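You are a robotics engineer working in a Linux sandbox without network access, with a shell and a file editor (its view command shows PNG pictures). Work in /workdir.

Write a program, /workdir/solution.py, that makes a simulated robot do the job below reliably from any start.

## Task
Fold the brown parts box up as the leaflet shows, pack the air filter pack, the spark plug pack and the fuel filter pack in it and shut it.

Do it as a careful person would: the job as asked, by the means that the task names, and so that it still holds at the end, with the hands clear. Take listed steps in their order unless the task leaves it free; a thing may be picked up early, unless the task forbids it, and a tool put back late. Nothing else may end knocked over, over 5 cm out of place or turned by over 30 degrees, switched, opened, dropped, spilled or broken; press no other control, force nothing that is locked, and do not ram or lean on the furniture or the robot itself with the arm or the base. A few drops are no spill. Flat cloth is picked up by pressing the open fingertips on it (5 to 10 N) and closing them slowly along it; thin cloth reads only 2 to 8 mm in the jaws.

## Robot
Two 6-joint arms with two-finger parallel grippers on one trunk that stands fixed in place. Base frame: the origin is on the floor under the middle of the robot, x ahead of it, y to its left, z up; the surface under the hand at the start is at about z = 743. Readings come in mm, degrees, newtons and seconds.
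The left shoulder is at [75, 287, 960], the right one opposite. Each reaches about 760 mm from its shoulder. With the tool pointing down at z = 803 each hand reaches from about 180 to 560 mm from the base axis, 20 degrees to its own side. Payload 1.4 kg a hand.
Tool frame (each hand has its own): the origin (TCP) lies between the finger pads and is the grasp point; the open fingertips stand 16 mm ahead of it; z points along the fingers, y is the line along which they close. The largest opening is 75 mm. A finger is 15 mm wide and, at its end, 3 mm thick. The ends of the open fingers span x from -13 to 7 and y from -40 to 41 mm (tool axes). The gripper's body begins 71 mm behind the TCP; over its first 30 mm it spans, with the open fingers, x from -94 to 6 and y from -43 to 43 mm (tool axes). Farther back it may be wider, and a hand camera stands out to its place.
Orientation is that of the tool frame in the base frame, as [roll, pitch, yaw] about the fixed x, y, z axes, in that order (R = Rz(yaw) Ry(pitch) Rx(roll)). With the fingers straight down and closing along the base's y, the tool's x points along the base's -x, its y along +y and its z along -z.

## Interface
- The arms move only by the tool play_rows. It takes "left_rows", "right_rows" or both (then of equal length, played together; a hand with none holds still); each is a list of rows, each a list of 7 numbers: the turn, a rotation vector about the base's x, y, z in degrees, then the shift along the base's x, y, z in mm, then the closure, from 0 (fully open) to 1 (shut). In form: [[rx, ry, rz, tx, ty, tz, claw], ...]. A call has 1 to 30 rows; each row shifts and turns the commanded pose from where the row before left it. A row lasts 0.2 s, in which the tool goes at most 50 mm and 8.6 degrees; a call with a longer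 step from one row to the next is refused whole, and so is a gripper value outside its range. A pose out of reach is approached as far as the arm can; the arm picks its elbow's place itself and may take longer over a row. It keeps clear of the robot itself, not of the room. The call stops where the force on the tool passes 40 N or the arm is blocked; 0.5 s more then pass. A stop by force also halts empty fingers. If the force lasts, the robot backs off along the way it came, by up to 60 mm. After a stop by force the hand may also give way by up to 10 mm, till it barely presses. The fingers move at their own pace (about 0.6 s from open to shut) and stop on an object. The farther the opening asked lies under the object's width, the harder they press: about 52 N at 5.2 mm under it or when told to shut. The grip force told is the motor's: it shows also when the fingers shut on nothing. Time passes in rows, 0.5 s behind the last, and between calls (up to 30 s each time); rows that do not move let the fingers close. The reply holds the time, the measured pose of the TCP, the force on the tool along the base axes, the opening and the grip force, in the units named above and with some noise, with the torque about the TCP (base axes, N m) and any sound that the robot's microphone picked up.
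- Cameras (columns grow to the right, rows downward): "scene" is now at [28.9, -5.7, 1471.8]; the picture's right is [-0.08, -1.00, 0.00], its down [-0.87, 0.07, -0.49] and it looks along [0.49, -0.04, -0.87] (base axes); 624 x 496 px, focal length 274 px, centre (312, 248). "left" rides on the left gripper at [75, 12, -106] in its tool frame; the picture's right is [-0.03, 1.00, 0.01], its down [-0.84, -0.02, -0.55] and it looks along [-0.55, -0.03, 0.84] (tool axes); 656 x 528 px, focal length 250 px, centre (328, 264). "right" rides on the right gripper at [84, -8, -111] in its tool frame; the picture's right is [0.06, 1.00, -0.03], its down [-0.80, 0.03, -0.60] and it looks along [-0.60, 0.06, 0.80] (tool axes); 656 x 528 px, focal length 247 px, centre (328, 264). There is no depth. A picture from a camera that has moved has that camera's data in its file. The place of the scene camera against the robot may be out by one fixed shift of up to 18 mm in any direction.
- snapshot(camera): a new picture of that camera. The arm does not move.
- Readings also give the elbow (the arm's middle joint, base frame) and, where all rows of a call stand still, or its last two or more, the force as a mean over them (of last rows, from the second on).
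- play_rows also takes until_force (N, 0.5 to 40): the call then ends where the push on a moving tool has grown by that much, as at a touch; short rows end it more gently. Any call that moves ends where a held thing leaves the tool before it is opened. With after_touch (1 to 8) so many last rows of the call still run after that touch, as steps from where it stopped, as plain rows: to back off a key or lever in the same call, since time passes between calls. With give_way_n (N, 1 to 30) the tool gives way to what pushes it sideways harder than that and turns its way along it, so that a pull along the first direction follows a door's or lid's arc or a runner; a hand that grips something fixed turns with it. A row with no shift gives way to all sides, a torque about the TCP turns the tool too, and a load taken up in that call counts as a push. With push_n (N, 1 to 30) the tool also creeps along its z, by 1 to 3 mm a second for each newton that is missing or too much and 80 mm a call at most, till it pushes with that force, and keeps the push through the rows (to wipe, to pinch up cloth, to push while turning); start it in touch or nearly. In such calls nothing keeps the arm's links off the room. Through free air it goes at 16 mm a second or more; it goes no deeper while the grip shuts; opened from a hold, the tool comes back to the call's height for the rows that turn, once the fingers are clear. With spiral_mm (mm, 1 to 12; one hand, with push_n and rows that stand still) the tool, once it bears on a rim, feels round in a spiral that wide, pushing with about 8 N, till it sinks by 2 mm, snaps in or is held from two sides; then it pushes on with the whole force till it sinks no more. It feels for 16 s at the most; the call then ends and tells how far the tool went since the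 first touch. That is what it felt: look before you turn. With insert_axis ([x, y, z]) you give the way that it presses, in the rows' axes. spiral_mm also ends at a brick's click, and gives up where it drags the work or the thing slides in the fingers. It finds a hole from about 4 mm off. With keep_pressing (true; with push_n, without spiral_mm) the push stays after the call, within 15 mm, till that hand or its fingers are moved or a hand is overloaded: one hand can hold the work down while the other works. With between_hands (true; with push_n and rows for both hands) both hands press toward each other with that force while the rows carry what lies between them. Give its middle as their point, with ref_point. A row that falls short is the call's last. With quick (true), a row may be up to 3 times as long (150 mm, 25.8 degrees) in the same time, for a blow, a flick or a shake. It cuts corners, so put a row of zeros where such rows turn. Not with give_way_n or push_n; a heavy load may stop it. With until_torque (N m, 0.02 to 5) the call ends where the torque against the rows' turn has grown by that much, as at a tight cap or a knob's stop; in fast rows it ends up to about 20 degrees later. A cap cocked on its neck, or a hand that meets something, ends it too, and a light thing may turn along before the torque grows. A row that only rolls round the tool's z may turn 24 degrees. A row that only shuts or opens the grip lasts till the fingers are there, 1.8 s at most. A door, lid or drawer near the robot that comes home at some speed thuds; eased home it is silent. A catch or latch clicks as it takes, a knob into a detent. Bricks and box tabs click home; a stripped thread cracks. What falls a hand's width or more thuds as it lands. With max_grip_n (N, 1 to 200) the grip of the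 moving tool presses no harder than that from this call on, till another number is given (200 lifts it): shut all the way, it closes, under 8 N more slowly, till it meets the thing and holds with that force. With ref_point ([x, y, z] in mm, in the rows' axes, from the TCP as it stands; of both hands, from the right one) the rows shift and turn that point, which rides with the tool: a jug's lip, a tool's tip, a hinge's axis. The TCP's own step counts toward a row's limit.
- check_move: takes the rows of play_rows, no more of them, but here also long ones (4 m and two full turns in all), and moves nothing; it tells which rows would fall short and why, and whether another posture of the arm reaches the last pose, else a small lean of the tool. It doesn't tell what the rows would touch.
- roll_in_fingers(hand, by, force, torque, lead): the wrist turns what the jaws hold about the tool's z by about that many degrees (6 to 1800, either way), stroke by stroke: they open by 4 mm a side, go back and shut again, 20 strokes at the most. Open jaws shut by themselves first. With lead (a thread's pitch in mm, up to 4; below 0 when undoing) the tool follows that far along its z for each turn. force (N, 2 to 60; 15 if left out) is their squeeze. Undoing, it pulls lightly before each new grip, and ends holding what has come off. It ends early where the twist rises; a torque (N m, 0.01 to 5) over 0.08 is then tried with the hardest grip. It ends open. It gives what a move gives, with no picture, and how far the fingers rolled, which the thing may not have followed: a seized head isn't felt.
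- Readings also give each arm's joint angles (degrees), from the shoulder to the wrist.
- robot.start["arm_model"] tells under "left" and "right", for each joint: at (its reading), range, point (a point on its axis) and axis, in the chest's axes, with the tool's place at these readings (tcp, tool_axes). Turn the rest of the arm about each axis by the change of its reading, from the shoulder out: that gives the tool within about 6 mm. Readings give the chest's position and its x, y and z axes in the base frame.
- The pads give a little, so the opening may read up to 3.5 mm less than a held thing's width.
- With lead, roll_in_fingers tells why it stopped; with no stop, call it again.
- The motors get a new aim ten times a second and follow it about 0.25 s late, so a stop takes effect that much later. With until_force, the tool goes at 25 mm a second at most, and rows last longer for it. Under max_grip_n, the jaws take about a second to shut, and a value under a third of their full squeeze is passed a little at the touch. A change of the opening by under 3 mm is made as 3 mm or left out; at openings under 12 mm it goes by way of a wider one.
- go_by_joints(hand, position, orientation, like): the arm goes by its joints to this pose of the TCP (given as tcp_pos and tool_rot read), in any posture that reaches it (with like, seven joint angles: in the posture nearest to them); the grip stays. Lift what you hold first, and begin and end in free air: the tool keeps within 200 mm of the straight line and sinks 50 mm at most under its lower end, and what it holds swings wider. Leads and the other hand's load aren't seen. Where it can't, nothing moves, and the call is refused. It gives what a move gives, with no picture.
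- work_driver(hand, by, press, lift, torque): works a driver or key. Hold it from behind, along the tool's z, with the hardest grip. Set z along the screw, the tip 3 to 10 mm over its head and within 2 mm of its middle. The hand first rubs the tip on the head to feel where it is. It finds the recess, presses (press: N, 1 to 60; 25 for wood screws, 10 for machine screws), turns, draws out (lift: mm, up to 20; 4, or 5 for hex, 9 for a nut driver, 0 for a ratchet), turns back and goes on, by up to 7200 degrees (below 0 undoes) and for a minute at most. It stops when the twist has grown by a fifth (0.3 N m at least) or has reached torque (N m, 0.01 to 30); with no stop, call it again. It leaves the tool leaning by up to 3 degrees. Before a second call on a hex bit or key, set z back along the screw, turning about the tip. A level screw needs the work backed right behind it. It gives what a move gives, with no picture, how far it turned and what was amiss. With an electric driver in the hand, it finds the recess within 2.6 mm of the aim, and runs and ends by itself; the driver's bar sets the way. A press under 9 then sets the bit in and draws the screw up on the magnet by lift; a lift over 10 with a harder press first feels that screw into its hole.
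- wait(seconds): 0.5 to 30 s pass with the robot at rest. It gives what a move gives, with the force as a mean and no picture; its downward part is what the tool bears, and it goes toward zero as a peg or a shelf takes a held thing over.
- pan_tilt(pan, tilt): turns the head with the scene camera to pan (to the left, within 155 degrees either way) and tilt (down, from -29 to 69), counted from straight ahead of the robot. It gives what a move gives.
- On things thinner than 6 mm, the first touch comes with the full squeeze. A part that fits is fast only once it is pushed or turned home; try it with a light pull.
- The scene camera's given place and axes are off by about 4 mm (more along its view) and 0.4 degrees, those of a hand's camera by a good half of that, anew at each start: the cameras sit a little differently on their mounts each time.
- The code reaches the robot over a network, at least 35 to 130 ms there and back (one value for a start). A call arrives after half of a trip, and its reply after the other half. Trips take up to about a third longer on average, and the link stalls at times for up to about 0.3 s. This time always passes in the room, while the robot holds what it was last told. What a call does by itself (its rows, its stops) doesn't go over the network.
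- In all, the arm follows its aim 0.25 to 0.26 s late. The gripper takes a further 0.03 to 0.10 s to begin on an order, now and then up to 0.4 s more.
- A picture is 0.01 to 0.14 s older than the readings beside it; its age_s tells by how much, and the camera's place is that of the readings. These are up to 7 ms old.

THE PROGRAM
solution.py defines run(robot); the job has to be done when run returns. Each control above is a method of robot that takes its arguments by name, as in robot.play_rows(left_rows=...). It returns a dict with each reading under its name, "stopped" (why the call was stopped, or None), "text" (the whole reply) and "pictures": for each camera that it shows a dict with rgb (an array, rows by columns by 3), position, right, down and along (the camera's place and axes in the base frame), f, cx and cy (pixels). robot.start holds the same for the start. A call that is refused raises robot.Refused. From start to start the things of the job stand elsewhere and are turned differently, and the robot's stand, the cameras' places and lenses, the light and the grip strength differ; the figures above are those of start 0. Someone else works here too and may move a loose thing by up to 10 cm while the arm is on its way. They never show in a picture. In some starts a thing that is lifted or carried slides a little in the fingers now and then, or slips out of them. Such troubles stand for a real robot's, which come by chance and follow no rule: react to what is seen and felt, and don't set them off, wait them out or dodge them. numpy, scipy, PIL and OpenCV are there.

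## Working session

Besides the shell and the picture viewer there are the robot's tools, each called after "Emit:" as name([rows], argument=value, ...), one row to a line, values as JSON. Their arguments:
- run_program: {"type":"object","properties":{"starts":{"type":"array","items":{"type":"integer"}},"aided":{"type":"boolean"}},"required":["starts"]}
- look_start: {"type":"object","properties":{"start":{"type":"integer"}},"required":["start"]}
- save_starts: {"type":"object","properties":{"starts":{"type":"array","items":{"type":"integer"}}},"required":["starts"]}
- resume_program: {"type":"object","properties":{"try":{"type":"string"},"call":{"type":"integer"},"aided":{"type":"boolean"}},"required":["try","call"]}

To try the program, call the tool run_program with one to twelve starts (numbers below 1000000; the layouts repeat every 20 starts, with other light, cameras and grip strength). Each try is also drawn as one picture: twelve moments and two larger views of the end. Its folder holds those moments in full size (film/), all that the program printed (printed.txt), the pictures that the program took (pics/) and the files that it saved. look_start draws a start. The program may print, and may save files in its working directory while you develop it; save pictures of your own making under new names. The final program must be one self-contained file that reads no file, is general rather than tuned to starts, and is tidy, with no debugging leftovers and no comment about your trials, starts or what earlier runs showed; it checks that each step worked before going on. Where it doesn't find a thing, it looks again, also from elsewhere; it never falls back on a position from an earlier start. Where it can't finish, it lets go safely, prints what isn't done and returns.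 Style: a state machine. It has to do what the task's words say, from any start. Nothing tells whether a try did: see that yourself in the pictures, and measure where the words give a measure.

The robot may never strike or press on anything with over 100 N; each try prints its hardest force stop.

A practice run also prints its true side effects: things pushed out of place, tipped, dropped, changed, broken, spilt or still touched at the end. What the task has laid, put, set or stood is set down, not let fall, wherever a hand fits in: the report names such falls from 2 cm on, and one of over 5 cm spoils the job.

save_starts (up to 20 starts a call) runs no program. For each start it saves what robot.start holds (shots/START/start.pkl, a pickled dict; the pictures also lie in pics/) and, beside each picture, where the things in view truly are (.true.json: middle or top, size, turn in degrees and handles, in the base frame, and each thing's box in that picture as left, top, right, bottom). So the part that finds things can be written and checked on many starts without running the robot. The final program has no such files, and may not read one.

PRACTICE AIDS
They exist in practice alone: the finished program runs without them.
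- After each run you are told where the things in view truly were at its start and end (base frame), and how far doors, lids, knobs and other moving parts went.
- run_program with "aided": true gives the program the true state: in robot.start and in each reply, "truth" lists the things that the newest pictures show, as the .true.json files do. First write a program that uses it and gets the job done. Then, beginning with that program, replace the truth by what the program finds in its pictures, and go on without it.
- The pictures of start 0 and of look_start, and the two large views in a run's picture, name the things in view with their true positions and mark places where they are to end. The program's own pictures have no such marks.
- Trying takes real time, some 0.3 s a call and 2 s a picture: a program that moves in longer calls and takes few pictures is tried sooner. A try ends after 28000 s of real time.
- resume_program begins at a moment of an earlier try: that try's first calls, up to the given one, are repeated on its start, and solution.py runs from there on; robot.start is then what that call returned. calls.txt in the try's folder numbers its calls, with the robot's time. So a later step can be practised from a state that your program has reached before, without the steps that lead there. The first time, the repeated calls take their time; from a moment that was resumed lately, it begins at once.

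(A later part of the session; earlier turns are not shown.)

```bash
cd /workdir && cat src/fold.py
```

```text
# ---- Folding ----

FRONT_WALL = np.array([0, -78.0, 28.0])
PIN = 27.0           # force with which a finger pins the card
PRIED = 10.0         # angle from which a fingertip fits under a panel
LAID = 5.0           # angle at which the back wall rests after it has been laid down again


def sign_of(name):
    return {"+": 1, "-": -1}.get(name[-1], 0)


def lid_lifting(a):
    return Stance(hand_frame(0, (0, -38)), (0, -1, 0), np.interp(a, (10, 50, 90), (197, 190, 172)), 0.0)


def lid_closing(a):
    return Stance(hand_frame(0, (0, -36)), (0, -1, 0), min(116, 53 / np.sin(np.radians(max(a, 1)))), np.interp(a, (5, 25), (0, OPENING)))


class Folder(Workplace):
    """The folding moves."""

    def pry(self, name, hand, along, tilt=36.0):
        """Gives a flat panel its first set: one finger pins its parent while the other lifts its edge, briskly, before that creeps off."""
        crease, arm = Crease(name, self.angles, along), self.arm[hand]
        spot = crease.origin + crease.out * (panel_length(name) / 2 + 34.5 - OPENING) + UP * THICK / 2

        def R(a):
            return hand_frame(0, crease.out[:2] * a) @ DOWN @ upright

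        def pin(a, width, down, lift, **more):
            way = self.way(spot, R(a), open_finger(R(0), -crease.out, width), -UP * down, **more)
            way.also = (self.flip @ open_finger(R(0), crease.out, width), self.box[:3, :3] @ crease.tangent(a) * lift)
            return way

        for lean in range(0, 19, 3):
            upright = self.across(hand, 0, lean) if sign_of(name) else hand_frame(0, (lean, 0))
            if arm.solve_anew(pose([6, 0, 0]) @ pin(-2.5, OPENING, 0, 0).T) is not None:
                break
        finger = open_finger(R(0), -crease.out)
        self.hover(hand, spot, R(0), finger, claw=0.0)
        self.sight_box(hand)
        for rows, outer, grip in ((5, 6, 20), (5, 6, 20), (3, 10, 24), (5, 10, 20), (2, 10, 24), (5, 6, 20)):
            self.rig.move(hand, [self.way(spot + UP * 9, R(-2.5), finger), pin(-2.5, OPENING, 0, 0, rows=3)])
            self.rig.move(hand, [pin(-2.5, OPENING, PIN - 2 - outer, -4 - outer, rows=3)])
            self.rig.move(hand, [pin(-2.5, OPENING - 10, PIN + 6 - outer, -outer, claw=0.4, rows=n) for n in (1, 6)], max_grip_n=grip)
            note("pry", lean, arm.width, end="")
            steps = [pin(a, arm.width - a ** 2 / 200, PIN, min(a, 5.0), exact=False) for a in np.linspace(0, tilt, rows + 1)]
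            self.rig.play({hand: [self.rig.track(hand, [step])[-1] for step in steps]}, quick=rows < 5)
            note("", arm.width, end="")
            self.rig.move(hand, [pin(tilt - 4, OPENING, PIN - 5, 2, claw=0.0, exact=False), pin(5, OPENING, 10, 0, exact=False), pin(5, OPENING, 0, 0),
                                 self.way(spot + UP * 40, R(0), finger, exact=False), Way(rows=1)], max_grip_n=200)
            self.sight_panel(hand, name)
            note(" saw", round(self.angles[name]), end=" ")
            note.truth(self, hand)
            if self.angles[name] >= PRIED:
                return self.rise(hand)
        raise Trouble(f"the edge of the panel {name} does not stay up")

    def on_arc(self, crease, stance, angle, force=0.0, behind=5.0, wider=0.0, **more):
        s = stance(angle)
        push = crease.tangent(angle - behind) * force - crease.radial(angle - behind) * s.press
        return self.way(crease.point(angle, s.radius + wider) + UP * s.lift, s.R, s.finger, push, 1 - s.width / OPENING, **more)

    def crank(self, hand, crease, stance, stop, force=1.5, most=16.0, stride=16.0):
        """Pushes a panel round its crease, with as much force as it asks for; gives the finger's angle and the force, none if it slipped off."""
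        angle, wider = crease.polar(self.tip(hand, stance(0).finger))[0], 0.0
        for _ in range(36):
            aim = min(angle + stride, stop + 4)
            s = stance(aim)
            self.rig.move(hand, [self.on_arc(crease, stance, aim, force, max(5.0, 0.6 * (aim - angle)), wider, rows=2)])
            angle, radius = crease.polar(self.tip(hand, s.finger))
            wider = float(np.clip(wider + 0.6 * (s.radius - 2 - radius), 0, 14 * (s.press == 0)))
            note("%.0f/%.0f/%.0f" % (angle, force, radius - s.radius), end="")
            if angle > aim + 35:
                return angle, 0.0
            if angle > stop - 2 or force >= most:
                break
            force = float(np.clip(force + np.clip(0.15 * (aim - angle - 3), -1.5, 2.0), 0.0, most))
        note()
        return angle, force

    def overfold(self, name, hand, along, stop, most):
        """Folds a pried panel over its parent and lets it spring back."""
        crease, length, s = Crease(name, self.angles, along), panel_length(name), sign_of(name)

        def stance(a):
            radius, press = length - 11 * np.sin(np.radians(np.clip(a + 10, 0, 90))), np.interp(a, (25, 60), (3, 0))
            if s == 0:
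                return Stance(hand_frame(0, (0, -np.interp(a, (60, 150), (36, 20)))), -crease.out, radius, 0.0, press)
            scoop = 22 if name == "wing-" else 10
            R = self.across(hand, -s * np.interp(a, (0, 30, 55, 100), (10, scoop, scoop, 7)), np.interp(a, (40, 120), (18, 28)))
            return Stance(R, crease.out, radius - ("wing" in name) * np.interp(a, (110, 150), (0, 5)), OPENING, press)

        outset, edge = stance(0), crease.point(0, length * np.cos(np.radians(self.angles[name])))
        self.hover(hand, edge + crease.out * 14, outset.R, outset.finger, 1 - outset.width / OPENING)
        self.sight_panel(hand, name)
        self.rig.move(hand, [self.way(edge + crease.out * 14 + UP * 6, outset.R, outset.finger, exact=False),
                             self.way(edge + crease.out * 8, outset.R, outset.finger, rows=2, exact=False),
                             self.way(edge, outset.R, outset.finger, -crease.out * 3, rows=3, exact=False)])
        angle, force = self.crank(hand, crease, stance, stop, 2.0, most)
        note.truth(self, hand)
        self.rig.move(hand, [self.on_arc(crease, stance, a, min(force, 6) * max(0, a - 80) / 100) for a in np.arange(angle - 8, 85 if "wing" in name else 60, -10)])
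        self.rise(hand)
        if force < 1:
            self.angles[name] = 6.0
            raise Trouble(f"the finger has missed the panel {name}")
        self.angles[name] = set_of(min(angle + 10, 176))
        if angle < stop - 18:
            self.angles[name] = min(self.angles[name], 45.0)
            raise Trouble(f"the panel {name} has stuck at {angle:.0f} degrees")

    def fold_side(self, name):
        s = sign_of(name)
        hand, holder = (self.fore, self.aft)[::s]
        self.park(hand)
        self.hold(holder, (-45 * s, 40 * s), self.across(holder, 15 if s > 0 else -8, 35), PIN)
        self.overfold(name, hand, -55 * s, 158.0 if s > 0 else 148.0, 16.0)
        self.angles.update({"fear" + name[-1]: -12.0, "bear" + name[-1]: -12.0})
        self.spread(name, hand, 112)
        self.park(hand)
        self.let_go(holder)

    def spread(self, side, hand, reach):
        """Leans a side outward a little, so that its ears swing clear of the floor."""
        s, y = sign_of(side), 55 * self.end(hand)
        R = self.across(hand, 10 * s, 26)
        self.hover(hand, np.array([68 * s, y, 38]), R, claw=1.0)
        self.rig.move(hand, [self.way((x * s, y, z), R, step=10, rows=2) for x, z in ((68, 38), (reach, 150 - reach), (reach, 150 - reach), (88, 40), (88, 70))])
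        self.angles[side] = 73.0

    def fold_ear(self, name, hand, stop):
        """Leads an ear round by its lower edge, far enough that it stays square to its side, and stands that side up."""
        s, e, side = sign_of(name), self.end(hand), "side" + name[-1]
        crease = Crease(name, {side: 90}, s * (96.5 + 11))

        def stance(a):
            R = self.across(hand, -s * np.interp(a, (50, 120), (9, 0)), 26)
            return Stance(R, (s, 0, 0), np.interp(a, (20, 90, 160), (48, 35, 40)), lift=np.interp(a, (10, 80, 150), (0, 8, 3)))

        outset = stance(0)
        self.hover(hand, crease.point(-70, outset.radius), outset.R, outset.finger, claw=0.0, height=65)
        self.sight_box(hand, loose=(side, name))
        self.rig.move(hand, [self.on_arc(crease, stance, a, step=20, exact=False) for a in (-70, -55, -40)])
        angle, _ = self.crank(hand, crease, stance, stop, 1.0, 6.0)
        note.truth(self, hand)
        self.angles[name] = set_of(angle + 10)
        R = self.across(hand, 3 * s, 26)
        nudge = ((122, 100, 25), (122, 62, 30), (95, 62, 30), (104, 62, 30), (106, 62, 70))
        self.rig.move(hand, [self.on_arc(crease, stance, a) for a in (135, 115, 95, 70, 45, 15) if a < angle]
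                      + [self.way((s * x, e * y, z), R, outset.finger, step=15) for x, y, z in nudge])
        self.angles[side] = 86.0
        self.rise(hand)
        if angle < stop - 25:
            self.spread(side, hand, 118)
            raise Trouble(f"the ear {name} has stuck at {angle:.0f} degrees")
        self.confirm(hand, name)

    def raise_front(self):
        """Scoops the inner wall into the jaws, lifts the front wall by it and moves the grip down past the wall's narrow top."""
        hand, wall, inner = self.fore, Crease("front", {}), Crease("inner", self.angles)
        front, rim = self.angles["front"], self.angles["rim"]

        def scooping(a):
            return Stance(hand_frame(0, (0, 36)), (0, -1, 0), np.interp(a, (0, 50), (50, 41)), 40.0, np.interp(a, (25, 50), (2, 0)))

        def pinched(front, depth, force=0.0, **more):
            slope = max(front, 54)
            p = apply(panel_poses({"front": front, "inner": slope - front})["inner"], [0, depth - 193.5, 0])
            return self.way(p, hand_frame(0, (0, 90 - slope)), push=wall.tangent(front) * force, **more)

        outset, edge = scooping(0), inner.point(self.angles["inner"], 52) - UP * 16
        edge[2] = max(edge[2], 0)
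        self.hover(hand, edge - (0, 16, 0), outset.R, outset.finger, 1 - outset.width / OPENING)
        self.sight_panel(hand, "inner")
        self.rig.move(hand, [self.way(edge - (0, 16, -2), outset.R, outset.finger), self.way(edge + (0, 6, 0), outset.R, outset.finger, (0, 2, 0), rows=3)])
        self.crank(hand, inner, scooping, 52 - front - rim, 1.0, 8.0, 12.0)
        self.rig.move(hand, [pinched(front, 38, claw=0.75, step=10), Way(claw=1.0), Way(rows=3)], max_grip_n=200)
        note("pinch", self.arm[hand].width, self.tip(hand), end="")
        note.truth(self, hand)
        if self.arm[hand].width < 1:
            raise Trouble("the inner wall is not between the fingers")
        self.rig.move(hand, [pinched(a, 38, 4.5, rows=2) for a in np.linspace(front, 90, 7)[1:]])
        note("carried", self.arm[hand].width, np.array(wall.polar(self.tip(hand), 0)), end="")
        note.truth(self, hand)
        self.rig.move(hand, [pinched(75, 38, 2.0), pinched(60, 38), pinched(48, 38), Way(claw=0.25), Way(rows=4), pinched(48, 64, step=10), Way(rows=2)])
        note("slid", self.arm[hand].width, np.array(wall.polar(self.tip(hand), 0)), end="")
        note.truth(self, hand)
        self.angles.update(front=48.0, inner=20.0)

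    def crease_rim(self):
        """Folds the wall's top over a fingertip; the jaws hold the weaker crease beside it straight."""
        hand, wall = self.fore, Crease("front", {})

        def pinched(front, rim, **more):
            return self.way(wall.point(front, np.interp(rim, (50, 90), (49, 52)), 0), hand_frame(0, (0, 90 - front - rim)), **more)

        self.rig.move(hand, [pinched(50, 4), Way(claw=1.0, rows=4), Way(rows=3)])
        note("pinch", self.arm[hand].width, np.array(wall.polar(self.tip(hand), 0)), end="")
        note.truth(self, hand)
        force, angle = 5.0, 50.0
        for front, rim in [(45, 15), (40, 30), (35, 45), (30, 60), (25, 75), (20, 88)] + [(16, 100)] * 5:
            self.rig.move(hand, [pinched(front, rim, push=-wall.tangent(angle) * force, rows=3)])
            angle = wall.polar(self.tip(hand), 0)[0]
            note("rim", rim, round(force), self.arm[hand].width, np.array(wall.polar(self.tip(hand), 0)), end="")
            note.truth(self, hand)
            force = float(np.clip(force + np.clip(0.3 * (angle - front), -3, 4), 0, 24))
            if rim + front - angle > 94:
                break
        if self.arm[hand].width < 1:
            raise Trouble("the top of the front wall has slipped out of the fingers")
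        self.rig.move(hand, [pinched(40, 55), Way(claw=0.6, rows=3), self.way(wall.point(40, 53) + (0, 15, 75), hand_frame())])
        self.angles.update(front=40.0, rim=47.0, inner=15.0)

    def roll_front(self):
        """Rolls the inner wall down over the ears with one finger while the other stands the front wall up."""
        hand, roll = self.fore, Crease("rim", {"front": 90})
        roll.origin = roll.origin + (0, 3.5, 2.5)

        def rolling(a):
            lean = np.interp(a, (60, 90, 160), (40, 28, 0))
            R, p = hand_frame(0, (0, lean)), roll.point(a, 43)
            width = (p[1] + 83.5) / np.cos(np.radians(lean))
            push = (0, np.interp(a, (70, 115), (2.5, 0)), np.interp(a, (60, 115), (-1, -4)))
            return self.way(p, R, open_finger(R, (0, 1, 0), width), push, 1 - width / OPENING, rows=3)

        R = hand_frame(0, (0, 51))
        finger = open_finger(R, (0, 1, 0), 56)
        self.hover(hand, np.array([0, -150, 72.0]), R, finger, 1 - 56 / OPENING)
        lag = 0.0
        for y, z, force in ((-150, 73, 0), (-115, 75, 1), (-90, 79, 2), (-68, 80, 2.5), (-49, 80, 3)):
            self.rig.move(hand, [self.way((0, y, z + lag), R, finger, (0, force, 0), step=8)])
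            lag = np.clip(lag + 0.8 * (z - self.tip(hand, finger)[2]), -8, 4)
            note("roll", y, self.tip(hand, finger), end="")
            note.truth(self, hand)
        for angles in ((70, 90), (115, 130, 145)):
            self.rig.move(hand, [rolling(a) for a in angles], max_grip_n=25)
            note("roll", angles, self.tip(hand), end="")
            note.truth(self, hand)
        self.rig.move(hand, [self.way((0, -70, 9), hand_frame(), push=-UP * 3, rows=3)])
        for grip, lean in ((25, 0), (200, 0), (200, 8), (200, 16)):
            if self.arm[hand].width > 12 and self.tip(hand)[2] < 36:
                self.rig.move(hand, [self.way((0, -77, 10), hand_frame(0, (0, lean)), claw=1.0, rows=2), Way(rows=5)], max_grip_n=grip)
                note("pinch", self.arm[hand].width, self.tip(hand), end="")
                note.truth(self, hand)
        if not 4 < self.arm[hand].width < 14 or self.tip(hand)[2] > 30:
            raise Trouble("the front wall is not rolled up between the fingers")
        self.angles.update(dict.fromkeys(("front", "rim", "inner", "fear+", "fear-", "side+", "side-"), 90.0))

    def latch_front(self):
        """Rocks the pinched front wall until both its tabs have clicked into their slots."""
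        hand = self.fore
        p = np.array([0, -77.0, max(14.0, self.tip(hand)[2])])
        for lean, down, grip in ((0, 20, 200), (-6, 20, 200), (-12, 20, 200), (-12, 20, 25), (-17, 22, 25)):
            if self.rig.clicks >= 2:
                break
            way = self.way(p, hand_frame(0, (0, lean)), claw=1.0, push=-UP * down, rows=3)
            self.rig.move(hand, [way, way], max_grip_n=grip)
            note("latch", lean, self.arm[hand].width, self.tip(hand), self.rig.clicks)
        self.rig.move(hand, [self.way(p, hand_frame(), push=-UP * 8, rows=3), Way(claw=0.5, push=-UP * 4, rows=3), Way(rows=2)], max_grip_n=200)
        self.rise(hand)

    def press_down(self, hand, p, R, force):
        """Presses the shut fingers on a point; gives the height at which they come to rest."""
        self.rig.move(hand, [self.way(p + UP * 25, R), self.way(p, R, step=6), self.way(p, R, push=-UP * force, rows=3), self.way(p, R, push=-UP * force, rows=2)])
        height = self.tip(hand)[2]
        note("press", self.tip(hand))
        self.let_go(hand)
        return height

    def clamp(self):
        """Holds the tray by its front wall."""
        hand = self.fore
        self.hover(hand, FRONT_WALL, hand_frame(), claw=0.55, height=55)
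        self.sight_box(hand)
        self.rig.move(hand, [self.way(FRONT_WALL, hand_frame(), step=15), Way(claw=1.0, rows=4), Way(rows=3),
                             self.way(FRONT_WALL, hand_frame(0, (0, -3)), push=-UP * 15)], max_grip_n=200)
        note("wall", self.arm[hand].width)
        if not 4 < self.arm[hand].width < 14:
            raise Trouble("the front wall is not between the fingers")

    def unclamp(self):
        self.rig.move(self.fore, [self.way(FRONT_WALL, hand_frame()), Way(claw=0.55, rows=3), self.way(FRONT_WALL + UP * 55, hand_frame())])

    def fold_back(self):
        """Scoops the flap into the jaws and swings the lid by it, till the back wall stands against the ears."""
        hand, back, flap = self.aft, Crease("back", {}), Crease("flap", {})
        R = hand_frame(0, (0, -36))
        scoop, edge = open_finger(R, flap.out, 50), flap.point(0, panel_length("flap") * np.cos(np.radians(self.angles["flap"])))

        def carried(a, lean):
            R, width = hand_frame(0, (0, lean)), np.interp(a, (78, 100), (0, 36))
            return self.way(back.point(a, 206.5, 0), R, open_finger(R, flap.out, width) + (0, 0, 9), claw=1 - width / OPENING)

        self.hover(hand, edge + flap.out * 14, R, scoop, 1 - 50 / OPENING)
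        self.sight_box(hand)
        self.rig.move(hand, [self.way(edge + flap.out * 14 + UP * 6, R, scoop), self.way(edge + flap.out * 8, R, scoop, rows=2),
                             self.way(edge - flap.out * 10, R, scoop, -flap.out * 1.5, rows=3)])
        self.rig.move(hand, [self.way(flap.point(54, 20, 0), R, claw=0.85, rows=5), self.way(flap.point(54, 8, 0), R, rows=5)], max_grip_n=30)
        self.rig.move(hand, [Way(claw=1.0), Way(rows=5)])
        note("flap", self.arm[hand].width, self.tip(hand))
        self.angles["back"] = 90.0
        self.rig.move(hand, [carried(a, np.interp(a, (56, 72), (-36, -24))) for a in range(4, 77, 4)])
        note("flap", self.arm[hand].width)
        note.truth(self, self.fore)
        if self.arm[hand].width < 1:
            self.angles["flap"] = 6.0
            raise Trouble("the flap is not between the fingers")
        self.rig.move(hand, [carried(a, -24) for a in range(78, 105, 2)])
        note("up", np.array(back.polar(self.tip(hand, open_finger(R, flap.out, 36)))))
        note.truth(self, self.fore, hand)
        self.rig.move(hand, [carried(a, np.interp(a, (40, 72), (0, -24))) for a in range(100, 33, -3)])
        note.truth(self, self.fore, hand)
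        self.rig.move(hand, [Way(claw=0.4), Way(rows=4), self.way(back.point(34, 206.5) + UP * 85, hand_frame(), step=15, exact=False)], max_grip_n=200)
        self.angles.update(back=35.0, flap=20.0)

    def lay_lid(self):
        """Lays the raised lid back on the bench, where its edges can be folded."""
        hand, back, R = self.aft, Crease("back", {}), hand_frame(0, (8, 0))
        arc = [self.way(back.point(a, 185, -2), R, step=15, exact=False) for a in range(60, -1, -10)]
        self.clamp()
        self.hover(hand, back.point(65, 185), R, claw=1.0)
        self.rig.move(hand, arc + [self.way(back.point(0, 185, -2), R, push=-UP * 5, rows=3)])
        note.truth(self, "scene", hand)
        self.let_go(hand)
        self.unclamp()
        self.angles.update(back=LAID, lid=0.0)

    def turn_for_wing(self, name):
        """Drags the lid round a little if a wing lies too far out for an upright hand, or too near the bench's edge."""
        hand, s = self.aft, sign_of(name)
        pin, R = np.array([74 * s, 235, 0]), self.across(hand, -2.5 * s)

        def suits(turn):
            B = self.box @ pose(R=rz(turn))
            way = self.way(pin + (6, 0, 0), R, open_finger(R, (-s, 0, 0)), frame=B)
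            return self.bench.depth(apply(B, pin)) > 11 and self.arm[hand].solve_anew(way.T) is not None

        for press in (15, 20):
            turn = first(turn for turn in sorted(range(-9, 10), key=abs) if suits(turn))
            note("turn", name, turn)
            if not turn:
                return
            self.slide(self.box @ pose(R=rz(turn + np.sign(turn))), press, (hand,))
            self.find_box()

    def fold_lid_panel(self, name):
        s = sign_of(name)
        self.park(self.aft)
        self.hold(self.fore, (-40 * s, 160 if s else 170), self.across(self.fore, 5 + 8 * s, 32))
        self.angles.update(back=0.0, lid=0.0)
        self.overfold(name, self.aft, 255 * abs(s), 176.0 if s else 120.0, 9.0)
        if s:
            self.square_wing(name)
        self.let_go(self.fore)
        self.angles["back"] = LAID

    def sight_wing(self, name):
        """Measures how a folded wing has come to rest."""
        view = self.sight_box(self.aft, 5.0, [name], [{name: angle} for angle in (8.0, 85.0, 100.0)])
        clearest = max(np.arange(0.0, 111, 5), key=lambda angle: self.evidence(view, {name: angle}))
        note("clearest", clearest)
        if clearest < 25:
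            self.angles[name] = 6.0
            raise Trouble(f"the finger has missed the panel {name}")
        if abs(clearest - self.angles[name]) > 15:
            self.angles[name] = clearest

    def square_wing(self, name):
        """Nudges a folded wing upright if it leans in over the lid."""
        hand, s = self.aft, sign_of(name)
        R, inside = self.across(hand, 8 * s, 26), np.array([62 * s, 235, 38])
        self.hover(hand, inside, R, claw=1.0)
        for reach in (86, 89, 91, 93):
            self.sight_wing(name)
            note.truth(self, hand)
            if self.angles[name] < 93:
                break
            self.rig.move(hand, [self.way(p, R, step=8, rows=2) for p in (inside, (reach * s, 235, 38), (reach * s, 235, 38), inside, inside + UP * 40)] + [Way(rows=1)])
        self.rise(hand)

    def lift_lid(self):
        """Lifts the lid at its folded flap, far enough that a finger fits under it afterward."""
        hand, back = self.aft, Crease("back", {})
        grasp = Crease("flap", {}).point(self.angles["flap"], 24, 0)

        def carried(a, lean=None, **more):
            return self.way(back.point(a, 206.5, 0), hand_frame(0, (0, min(a, 12) if lean is None else lean)), np.array([0, 0, 24.0]), **more)

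        self.hover(hand, grasp, hand_frame(), claw=0.25)
        self.rig.move(hand, [self.way((*grasp[:2], 8), hand_frame()), carried(0, claw=1.0, rows=4), Way(rows=9)], max_grip_n=15)
        note("flap", self.arm[hand].width)
        self.rig.move(hand, [carried(a) for a in range(4, 53, 4)])
        held = self.arm[hand].width > 1
        note("flap", self.arm[hand].width)
        note.truth(self, self.fore)
        self.rig.move(hand, [carried(a) for a in range(46, 19, -6)] + [carried(18, 0), carried(18, 0, claw=0.6, rows=3)])
        self.rig.move(hand, [self.way((0, 255, 155), hand_frame())], max_grip_n=200)
        self.angles["back"] = 18.0
        if not held:
            raise Trouble("the flap has slipped out of the fingers")

    def raise_back(self):
        """Holds the tray and stands the back wall up with a finger under the lid."""
        hand, back, R = self.aft, Crease("back", {}), lid_lifting(0).R
        self.clamp()
        if self.angles["back"] < 14:
            self.lift_lid()
        self.fly(hand, self.leaning(hand, self.way((0, 330, 150), R).T), 1.0)
        self.rig.move(hand, [self.way((0, 310, 8), R, exact=False), self.on_arc(back, lid_lifting, 2, rows=3)])
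        self.crank(hand, back, lid_lifting, 95, 0.5, 5.0, 6.0)
        note.truth(self, self.fore)

    def leave_lid(self):
        """Lets the raised lid spring back to where it stays, and lets go of the tray."""
        back = Crease("back", {})
        self.rig.move(self.aft, [self.on_arc(back, lid_lifting, a) for a in range(90, 19, -5)] + [self.way((0, 340, 90), lid_lifting(0).R)])
        self.unclamp()
        self.angles["back"] = 35.0

    def bend_lid(self):
        """Gives the lid's own crease a first set, leaves the finger under the lid and lets go of the tray."""
        hand, back = self.aft, Crease("back", {})
        self.crank(hand, Crease("lid", {"back": 90}), lid_closing, max(24, self.angles["lid"] + 10), 1.5, 6.0, 7.0)
        note.truth(self, self.fore)
        self.rig.move(hand, [self.on_arc(back, lid_lifting, a) for a in (90, 80, 70, 60)])
        self.unclamp()
        self.angles.update(back=52.0, lid=max(12.0, self.angles["lid"]))

    def swing_lid(self):
        """Swings the lid over; the front hand then takes it between its fingers and tucks the flap in."""
        hand, guide = self.aft, self.fore
        back, lid = Crease("back", {}), Crease("lid", {"back": 90})
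        slope = hand_frame(0, (0, 45))

        def fork(a, radius, width, lean):
            R = hand_frame(0, (0, lean))
            return lid.point(a, radius), R, open_finger(R, (0, 1, 0), width), 1 - width / OPENING

        self.rig.move(guide, [self.way((0, -100, 75), slope, claw=1.0), self.way((0, -95, 46), slope), self.way((0, -85.5, 45), slope, rows=2)])
        self.rig.move(hand, [self.on_arc(back, lid_lifting, a, 0.5) for a in range(65, 100, 5)]
                      + [self.on_arc(lid, lid_closing, a, 1.5) for a in range(18, 63, 4)])
        note.truth(self, guide)
        p, R, finger, claw = fork(44, 140, OPENING, 12)
        self.rig.move(guide, [self.way((0, -125, 55), slope), self.way((0, -130, 175), R), self.way(p + UP * 15, R, finger, claw=claw, rows=3)])
        lag = self.steer(guide, [fork(a, 140, OPENING, 8) for a in (56, 64, 67, 67)])
        self.rig.move(hand, [self.way((0, 85, 38), lid_closing(0).R, claw=1.0, rows=6)])
        lag = self.steer(guide, [fork(66, 141, 48, 8), fork(66, 130, 46, 12), fork(66, 118, 44, 18)] + [fork(65, r, 44, 20) for r in (109, 103, 103)], lag)
        note("lag", lag)
        note.truth(self, guide)
        lag = self.steer(guide, [fork(a, 103, 44, 20) for a in (70, 74, 77, 78)], lag)
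        note("lag", lag)
        note.truth(self, guide)
        self.steer(guide, [fork(79, 109, 60, 16), fork(79, 113, OPENING, 10)], lag * UP)
        note.truth(self, guide)
        self.let_go(hand)
        self.let_go(guide)
        self.angles.update(back=87, lid=84, flap=90)
```

```bash
cd /workdir && cat src/pack.py src/find.py
```

```text
# ---- Packing ----

PACK_GRIP = 12.0
CARRY = 85.0         # height of a carried pack's underside
CLEAR = 26.0         # height over a grasp at which the fingers are clear of the pack
DRAW = 75.0          # how far a pack is drawn over the bench to bring it into reach
FINGER_ROOM = 13.5   # between two packs in the tray


def grasp(pack, turn, pitch, roll):
    """Tool pose in the pack's frame; a positive pitch leans the hand toward its camera."""
    return tool_at([0, 0, pack.size[2] - 10 + abs(roll) / 5], rz(turn) @ DOWN @ ry(-pitch) @ rx(roll), np.array([0, 0, 8.0]))


def raised(T, height):
    return pose(UP * height) @ T


def above(T):
    """The pose from which a hand comes down on T; near the robot's body it lies farther out."""
    p = T[:3, 3] * LEVEL
    out = p - np.clip(p, 40 - np.array(TRUNK), np.array(TRUNK) - 40)
    return pose(unit(out) * np.interp(np.linalg.norm(out), (90, 150), (35, 0))) @ raised(T, CARRY)


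class Packer(Folder):
    """The moves with the packs."""

    def __init__(self, robot):
        super().__init__(robot)
        self.packs = {}
        self.slots = {}                  # where across the tray each pack is to lie
        self.load = None                 # the hand that holds a pack, and the pose in which it took it
        self.decoys = []                 # places where something only had a pack's colour
        self.balked = Counter()          # grasps with which a hand has not got down to a pack

    def seek(self, names):
        """Finds packs; it looks on until each shows clearly."""
        best = {}
        for view in itertools.chain(self.look_around(), self.look_beside()):
            for name in names:
                found = [pack for pack in find_packs(view, name, self.box[2, 3])
                         if sum(n == name and gap(T, pack.T)[0] < 30 for n, T in self.decoys) < 2]
                if found and (name not in best or found[0].misfit < best[name].misfit):
                    best[name] = found[0]
                    note("seek", name, found[0].T[:2, 3], found[0].size, round(found[0].misfit, 1), len(found))
            if len(best) == len(names) and all(pack.misfit < 3.2 for pack in best.values()):
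                break
        self.packs.update(best)
        self.park(*HANDS)
        if len(best) < len(names):
            raise Trouble(f"the {min(set(names) - set(best))} is not to be seen")

    def plan_grasp(self, pack, goals, boxed, hands=HANDS):
        """The easiest hand, grasp and goal with which a pack can be taken to one of the goals."""
        body = np.array([[x, y, -80] for x in (-100, 110) for y in (-50, 50)])

        def cost(choice):
            hand, how = choice
            crowded = np.clip(10 - self.bench.room(apply(pack.T @ grasp(pack, *how), body)), 0, 40).sum()
            return abs(how[1]) + 3 * abs(how[2]) + 0.4 * crowded + (self.arm[hand].side * pack.T[1, 3] < 0) * 15 + 20 * self.balked[hand, how[0], how[2]] ** 2

        def fits(hand, T):
            return all(self.arm[hand].solve_anew(P) is not None for P in (pose([-5, 0, 0]) @ T, pose([5, 0, 0]) @ above(T)))

        def free(hand, T):
            postures = [self.arm[hand].solve_anew(P) for P in (above(T), raised(T, CLEAR), T)]
            return all(q is not None for q in postures) and (T[0, 3] > 320 or self.rig.clears_body(hand, *postures))

        def pitches(hand):
            """In the tray a hand leans toward the lid no more than it must."""
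            if not boxed or hand == self.fore:
                return range(0 if boxed else -40, 31, 10)
            return range(-10, 31 if apply(inv(self.box), goals[0][:3, 3])[0] > 30 else 21, 10)

        choices = [(hand, (turn, pitch, roll)) for hand in hands for turn in (0, 180) for pitch in pitches(hand) for roll in (0, -8, 8, -16, 16)]
        for hand, how in sorted(choices, key=cost):
            taking = pack.T @ grasp(pack, *how)
            if gap(pack.T, pose(self.arm[hand].chain.point[0]))[0] < 740 and fits(hand, taking):
                either_way = (T @ pose(R=rz(turn)) for T in goals for turn in (0, 180))
                goal = first(T for T in either_way if fits(hand, T @ grasp(pack, *how[:2], 0)))
                if goal is not None and free(hand, taking):
                    return hand, how, goal
        return None

    def sight(self, hand, name, near):
        """The pack as this hand's camera sees it, turned like the given pose; None if it doesn't."""
        for pack in find_packs(self.look(hand), name, self.box[2, 3]):
            if gap(pack.T, near)[0] < 140:
                pack.T = pack.T @ pose(R=rz(180 * (gap(pack.T, near)[1] > 90)))
                note("sight", name, pack.T[:2, 3], np.array(gap(pack.T, near)), pack.size, round(pack.misfit, 1))
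                return pack
        return None

    def reach(self, hand, T, height):
        """Comes down on a pose from above, making up for how far the hand trails; gives the height that is lacking."""
        arm, lag = self.arm[hand], np.zeros(3)
        for _ in range(2):
            self.rig.move(hand, [Way(pose(lag) @ raised(T, height), step=15, rows=2, exact=False)])
            lag = np.clip(lag + 0.8 * (raised(T, height) - arm.true_pose())[:3, 3], -6, 6)
        self.rig.move(hand, [Way(pose(lag) @ T, step=7, exact=False)])
        return arm.true_pose()[2, 3] - T[2, 3]

    def draw_in(self, name, pack):
        """Draws a pack that no grasp reaches a little way over the bench, with the shut fingers behind it; False if it can't."""
        hand = HANDS[int(pack.T[1, 3] < 0)]
        arm = self.arm[hand]
        out = (pack.T[:3, 3] - arm.chain.point[0]) * LEVEL
        way = unit(out) if np.linalg.norm(out) < 400 else -unit(out)

        def hook(pack, R, drawn=0.0):
            half = (pack.size / 2 / (np.abs(way @ pack.T[:3, :3]) + 1e-6)).min()
            return tool_at(pack.T[:3, 3] + way * (drawn - half - 8) + UP * 7, R)

        def suits(R):
            postures = [arm.solve_anew(T) for T in (above(hook(pack, R)), hook(pack, R, -5), hook(pack, R, DRAW))]
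            return all(q is not None for q in postures) and self.rig.clears_body(hand, *postures)

        heading = np.degrees(np.arctan2(way[1], way[0]))
        R = first(filter(suits, (hand_frame(heading + turn, -way * lean) for lean in range(10, 51, 5) for turn in (-90, 90))))
        if R is None:
            return False
        self.rise(hand)
        self.fly(hand, above(hook(pack, R)), 1.0)
        self.rig.rest()
        pack = self.sight(hand, name, pack.T)
        if pack is None or self.bench.depth(pack.T[:3, 3] + way * DRAW) < 20:
            return False
        note("draw", hand, way, rotvec(R @ DOWN))
        self.reach(hand, hook(pack, R), CLEAR)
        note.truth(self, hand)
        self.rig.move(hand, [Way(hook(pack, R, DRAW), step=6, exact=False), Way(raised(hook(pack, R, DRAW - 10), CLEAR), step=8, exact=False)])
        note.truth(self, hand)
        return True

    def pick(self, name, goals, boxed):
        """Takes a pack up; gives the hand, and the pose in which it is to set the pack down."""
        pack, hands = self.packs[name], HANDS
        for _ in range(4):
            plan = self.plan_grasp(pack, goals, boxed, hands)
            if plan is None:
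                if not self.draw_in(name, pack):
                    self.decoys.append((name, pack.T))
                raise Trouble(f"the {name} lay where no grasp reaches it")
            hand, how, goal = plan
            hands, expected = (hand,), pack.T
            self.fly(hand, above(pack.T @ grasp(pack, *how)), 0.0)
            self.rig.rest()
            pack = self.sight(hand, name, expected)
            if pack is None:
                self.decoys.append((name, expected))
                raise Trouble(f"the {name} is not where it was seen")
            if gap(pack.T, expected)[0] < 12 and gap(pack.T, expected)[1] < 10:
                break
        note("pick", hand, how)
        arm, T = self.arm[hand], pack.T @ grasp(pack, *how)
        self.rig.grip(hand, max(0.0, 1 - (pack.size[1] + 24) / OPENING))
        if self.reach(hand, T, CLEAR) > 7:
            self.balked[hand, how[0], how[2]] += 1
            raise Trouble(f"the fingers have not got down round the {name}")
        self.balked.clear()
        self.rig.move(hand, [Way(claw=1.0), Way(rows=9)], max_grip_n=PACK_GRIP)
        note("width", arm.width, pack.size[1])
        if abs(arm.width - pack.size[1] + 1) > 6:
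            self.release(hand)
            raise Trouble(f"the {name} is not between the fingers")
        self.load = hand, T
        return hand, goal @ grasp(pack, *how[:2], 0)

    def release(self, hand):
        arm = self.arm[hand]
        self.load, self.rig.carrying = None, False
        self.rig.move(hand, [Way(claw=max(0.0, 1 - (arm.width + 9) / OPENING)), Way(rows=4)])
        self.rig.move(hand, [Way(raised(arm.goal(), CLEAR), step=7, exact=False), Way(above(arm.goal()), exact=False)], max_grip_n=200)

    def move_pack(self, name, goals, boxed=False):
        """Carries a pack to the first of the goals that can be reached; gives the pack as the hand then sees it."""
        hand, T = self.pick(name, goals, boxed)
        arm, width = self.arm[hand], self.arm[hand].width

        def check_hold():
            if arm.width < width - 6:
                self.load = None
                raise Trouble(f"the {name} has slipped out of the fingers")

        self.rig.carrying = True
        self.rig.move(hand, [Way(P, step=15, exact=False) for P in (raised(arm.goal(), CLEAR), above(arm.goal()))])
        check_hold()
        q = arm.solve_anew(above(T))
        if abs(q[0] - arm.q[0]) > 100:
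            self.fly(hand, self.leaning(hand, pose([310, 310 * arm.side, T[2, 3] + CARRY], arm.chain.fk((q + arm.q) / 2)[:3, :3])))
        self.fly(hand, above(T))
        check_hold()
        lack = self.reach(hand, T, 58 if boxed else 20)
        note("lack", round(lack, 1), arm.width)
        check_hold()
        if lack > 19:
            raise Trouble(f"the {name} has come down on something")
        self.release(hand)
        self.rig.rest()
        return self.sight(hand, name, T @ pose(R=DOWN))

    def put_back(self):
        """Returns a pack that is still in the fingers to where it was taken."""
        (hand, T), self.load = self.load, None
        if self.arm[hand].width > 12:
            self.rise(hand, CARRY + 15)
            self.fly(hand, above(T))
            self.reach(hand, T, 20)
        self.release(hand)

    def free_spots(self, name, busy, count=8):
        """Poses on the bare bench where a pack is out of the way and easy to take, the handiest first."""
        pack = self.packs[name]
        taken = busy | self.bench.cover([p.corners() for n, p in self.packs.items() if n != name], 24)
        outline = np.array([[x, y, 0] for x in (-0.5, -0.25, 0, 0.25, 0.5) for y in (-0.5, 0, 0.5)]) * pack.size
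        spots = []
        for x, y, side, yaw in itertools.product(range(200, 661, 15), range(120, 601, 15), (-1, 1), (0, -45, 45, 90)):
            T = flat_pose([x, y * side, self.box[2, 3], yaw])
            P = apply(T, outline)
            depth, room = self.bench.depth(P).min(), self.bench.room(P).min()
            if depth > 10 and room > 15 and np.hypot(x - 60, y - 300) < 600 and not taken[self.bench.cell(P)].any():
                tight = max(0, 25 - depth) + max(0, 40 - room) / 2
                spots.append((10 * tight + np.hypot(x - 390, y - 380) + 0.3 * gap(T, pack.T)[0] + abs(yaw) / 3, side, T))
        spots.sort(key=lambda spot: spot[0])
        return [T for side in np.sign(pack.T[1, 3]) * np.array([1, -1]) for T in [T for _, s, T in spots if s == side][:count]]

    def work_zone(self, *frames):
        """The cells that the card passes on its way through the frames, and those that the hands need round the last."""
        hands = apply(frames[-1], [[x, y, 0] for x in (-190, 190) for y in (-255, 385)])
        return self.bench.cover([shape for B in frames for shape in blank_shapes(B)], 14) | self.bench.cover([hands])

    def share_tray(self):
        """Gives each pack its place; those that come over the lid lie nearest to the robot, where that hand reaches best."""
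        edge = sum(size[1] for size in PACKS.values()) / 2 + FINGER_ROOM
        for name in sorted(PACKS, key=lambda name: apply(inv(self.box), self.packs[name].T[:3, 3])[1]):
            self.slots[name] = edge - PACKS[name][1] / 2
            edge -= PACKS[name][1] + FINGER_ROOM

    def is_boxed(self, name, pack):
        """Whether a pack lies low in the tray, clear of the wings, the flap and the other packs' places."""
        corners = apply(inv(self.box), pack.corners())
        return bool((np.abs(corners - [0, 3, 0]) < (86, 70, 40)).all()) and abs(corners[:, 0].mean() - self.slots[name]) < 12

    def box_pack(self, name):
        """Lays a pack lengthwise in its place in the tray, by way of a better place if it lies awkwardly."""
        slot = pose(apply(self.box, [self.slots[name], 0, 1]), self.box[:3, :3] @ rz(90) @ self.flip)

        def handy(T):
            pack = copy.copy(self.packs[name])
            pack.T = T
            return self.plan_grasp(pack, [slot], True) is not None

        if not handy(self.packs[name].T):
            spots = self.free_spots(name, self.work_zone(self.box), 40)[::3]
            self.move_pack(name, [T for T in spots if gap(T, self.packs[name].T)[0] > 20 and handy(T)])
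            self.seek([name])
        pack = self.move_pack(name, [slot], True)
        if pack is None:
            self.seek([name])
        if not self.is_boxed(name, pack or self.packs[name]):
            raise Trouble(f"the {name} does not lie in its place in the box")


# ---- Packs and bench ----

PACKS = {"air filter pack": (96.0, 57.0, 22.0), "spark plug pack": (86.0, 26.0, 24.0), "fuel filter pack": (66.0, 32.0, 24.5)}
CUBE = np.array([[x, y, z] for x in (-0.5, 0.5) for y in (-0.5, 0.5) for z in (0, 1)])
COMPASS = np.array([[np.cos(a), np.sin(a)] for a in np.radians(np.arange(0, 360, 7.5))])


class Pack:
    """A cuboid lying on a level surface."""

    def __init__(self, x, z, misfit=0.0):
        self.T, self.size, self.misfit = flat_pose([x[0], x[1], z, x[2]]), np.array(x[3:6]), misfit

    def corners(self, margin=0.0):
        return apply(self.T, CUBE * (self.size + [2 * margin, 2 * margin, 0]))


def coloured_patches(view, name):
    """The pixels of each patch with the pack's colour (orange, blue or green), by a loose and by a strict measure."""
    log = cv2.GaussianBlur(view.log, (0, 0), 0.7)
    a, b = log[..., 0] - log[..., 1], log[..., 1] - log[..., 2]
    excess = {"air": (a + 0.3 * b - 0.6) * (a > 0.38), "spark": (-a - b - 0.17) * (b < -0.05), "fuel": (-a - 0.13) * (b > 0.17)}[name.split()[0]]
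    bridge, least = (9, 250) if view.arm else (3, 25)
    for level, thin in ((0.0, 1), (0.13, 3 if view.arm else 1)):
        mask = cv2.morphologyEx((excess > level).astype(np.uint8), cv2.MORPH_OPEN, np.ones((thin, thin), np.uint8))
        count, labels = cv2.connectedComponents(cv2.dilate(mask, np.ones((bridge, bridge), np.uint8)))
        for k in 1 + np.nonzero(np.bincount(labels[mask > 0], minlength=count)[1:] > least)[0]:
            yield np.argwhere((labels == k) & (mask > 0))[:, ::-1].astype(float)


def find_packs(view, name, z):
    """All things in the picture that have the pack's colour and shape, the best first."""
    to_camera, found = inv(view.camera()), []
    for uv in coloured_patches(view, name):
        extent = (uv @ COMPASS.T).max(0) + 0.4
        (x, y), sides, yaw = cv2.minAreaRect(view.on_plane(uv, z + 14)[:, :2].astype(np.float32))
        if not 35 < max(sides) < 170 or np.hypot(x, y) > 900:
            continue

        def errors(p):
            return (view.pixels(apply(to_camera, Pack(p, z).corners())) @ COMPASS.T).max(0) + p[6] - extent

        length, width, height = PACKS[name]
        for size, odds in (((length, width, height), 0.0), ((length, height, width), 1.0), ((width, height, length), 1.5)):
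            for turn in (0, 90):
                prior = np.array([x, y, yaw + turn, *size, 0.0])
                p, e = gauss_newton(errors, prior, prior, np.r_[50, 50, 40, 0.02 * np.array(size), 0.6], 2.0, 8)
                pixel = apply(to_camera, [x, y, z])[2] / view.f
                found.append(Pack(p, z, np.abs(e).mean() * pixel + 12 * np.abs(p[3:6] / size - 1).max() + odds))
    return sorted((pack for pack in found if pack.misfit < (5.0 if view.arm else 9.0)), key=lambda pack: pack.misfit)


class Bench:
    """A map of the bare bench top round the blank; the blank and the packs count as bare."""

    CELL = 3.0
    ORIGIN = np.array([0.0, -750.0])

    def __init__(self, view, box, packs):
        self.z = box[2, 3]
        cells = np.stack(np.mgrid[:300, :500], -1) * self.CELL + self.ORIGIN
        top = sample(view.log, view.project(np.dstack([cells, np.full(cells.shape[:2], self.z)])), 0.0)
        top = cv2.GaussianBlur(top, (0, 0), 1.0)
        things = self.cover(blank_shapes(box) + [pack.corners(16) for pack in packs], 15) > 0
        ring = (self.cover(blank_shapes(box), 40) > 0) & ~things
        colour = np.median(top[ring & (top[..., 1] > np.median(top[ring][:, 1]))], 0)
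        off = cv2.GaussianBlur(top - colour, (0, 0), 1.5)
        like = (np.abs(off.mean(2)) < 0.6) & (np.ptp(off, axis=2) < 0.14)
        smooth = np.hypot(*np.gradient(top.mean(2))) < 0.06
        bare = cv2.morphologyEx((like & smooth | things).astype(np.uint8), cv2.MORPH_OPEN, np.ones((7, 7), np.uint8))
        labels = cv2.connectedComponents(bare)[1]
        _, spots, stats, _ = cv2.connectedComponentsWithStats((labels != labels[self.cell(box[:3, 3])]).astype(np.uint8))
        bare = (spots == 0) | (stats[spots, cv2.CC_STAT_AREA] < 60)
        hull = cv2.fillConvexPoly(np.zeros(bare.shape, np.uint8), cv2.convexHull(np.argwhere(bare & ~things)[:, ::-1].astype(np.int32)), 1)
        self.depths = self.signed(hull) + 3
        self.rooms = self.signed(bare & (hull > 0) | (np.maximum.accumulate(self.depths, 0) < 40)) + 3

    def depth(self, P):
        """How far inside the bench's edge these points lie."""
        return self.depths[self.cell(P)]

    def room(self, P):
        """How far they lie from whatever stands on the bench."""
        return self.rooms[self.cell(P)]

    def cell(self, P):
        index = np.clip(np.round((np.asarray(P)[..., :2] - self.ORIGIN) / self.CELL).astype(int), 0, [299, 499])
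        return index[..., 0], index[..., 1]

    def cover(self, shapes, margin=0.0):
        """The cells within a margin of some convex shapes."""
        mask = np.zeros((300, 500), np.uint8)
        for corners in shapes:
            cv2.fillConvexPoly(mask, cv2.convexHull(np.stack(self.cell(corners)[::-1], -1).astype(np.int32)), 1)
        return (self.signed(mask) > -margin).astype(np.uint8)

    def signed(self, mask):
        """How far each cell lies inside the mask (mm)."""
        inside, outside = (cv2.distanceTransform(m.astype(np.uint8), cv2.DIST_L2, 5) for m in (mask > 0, mask == 0))
        return (np.minimum(inside, 300) - np.minimum(outside, 300)) * self.CELL


def blank_shapes(box):
    return [apply(box, [(x, y, 0) for x, y in outline]) for _, _, _, outline in PANELS.values()]
```

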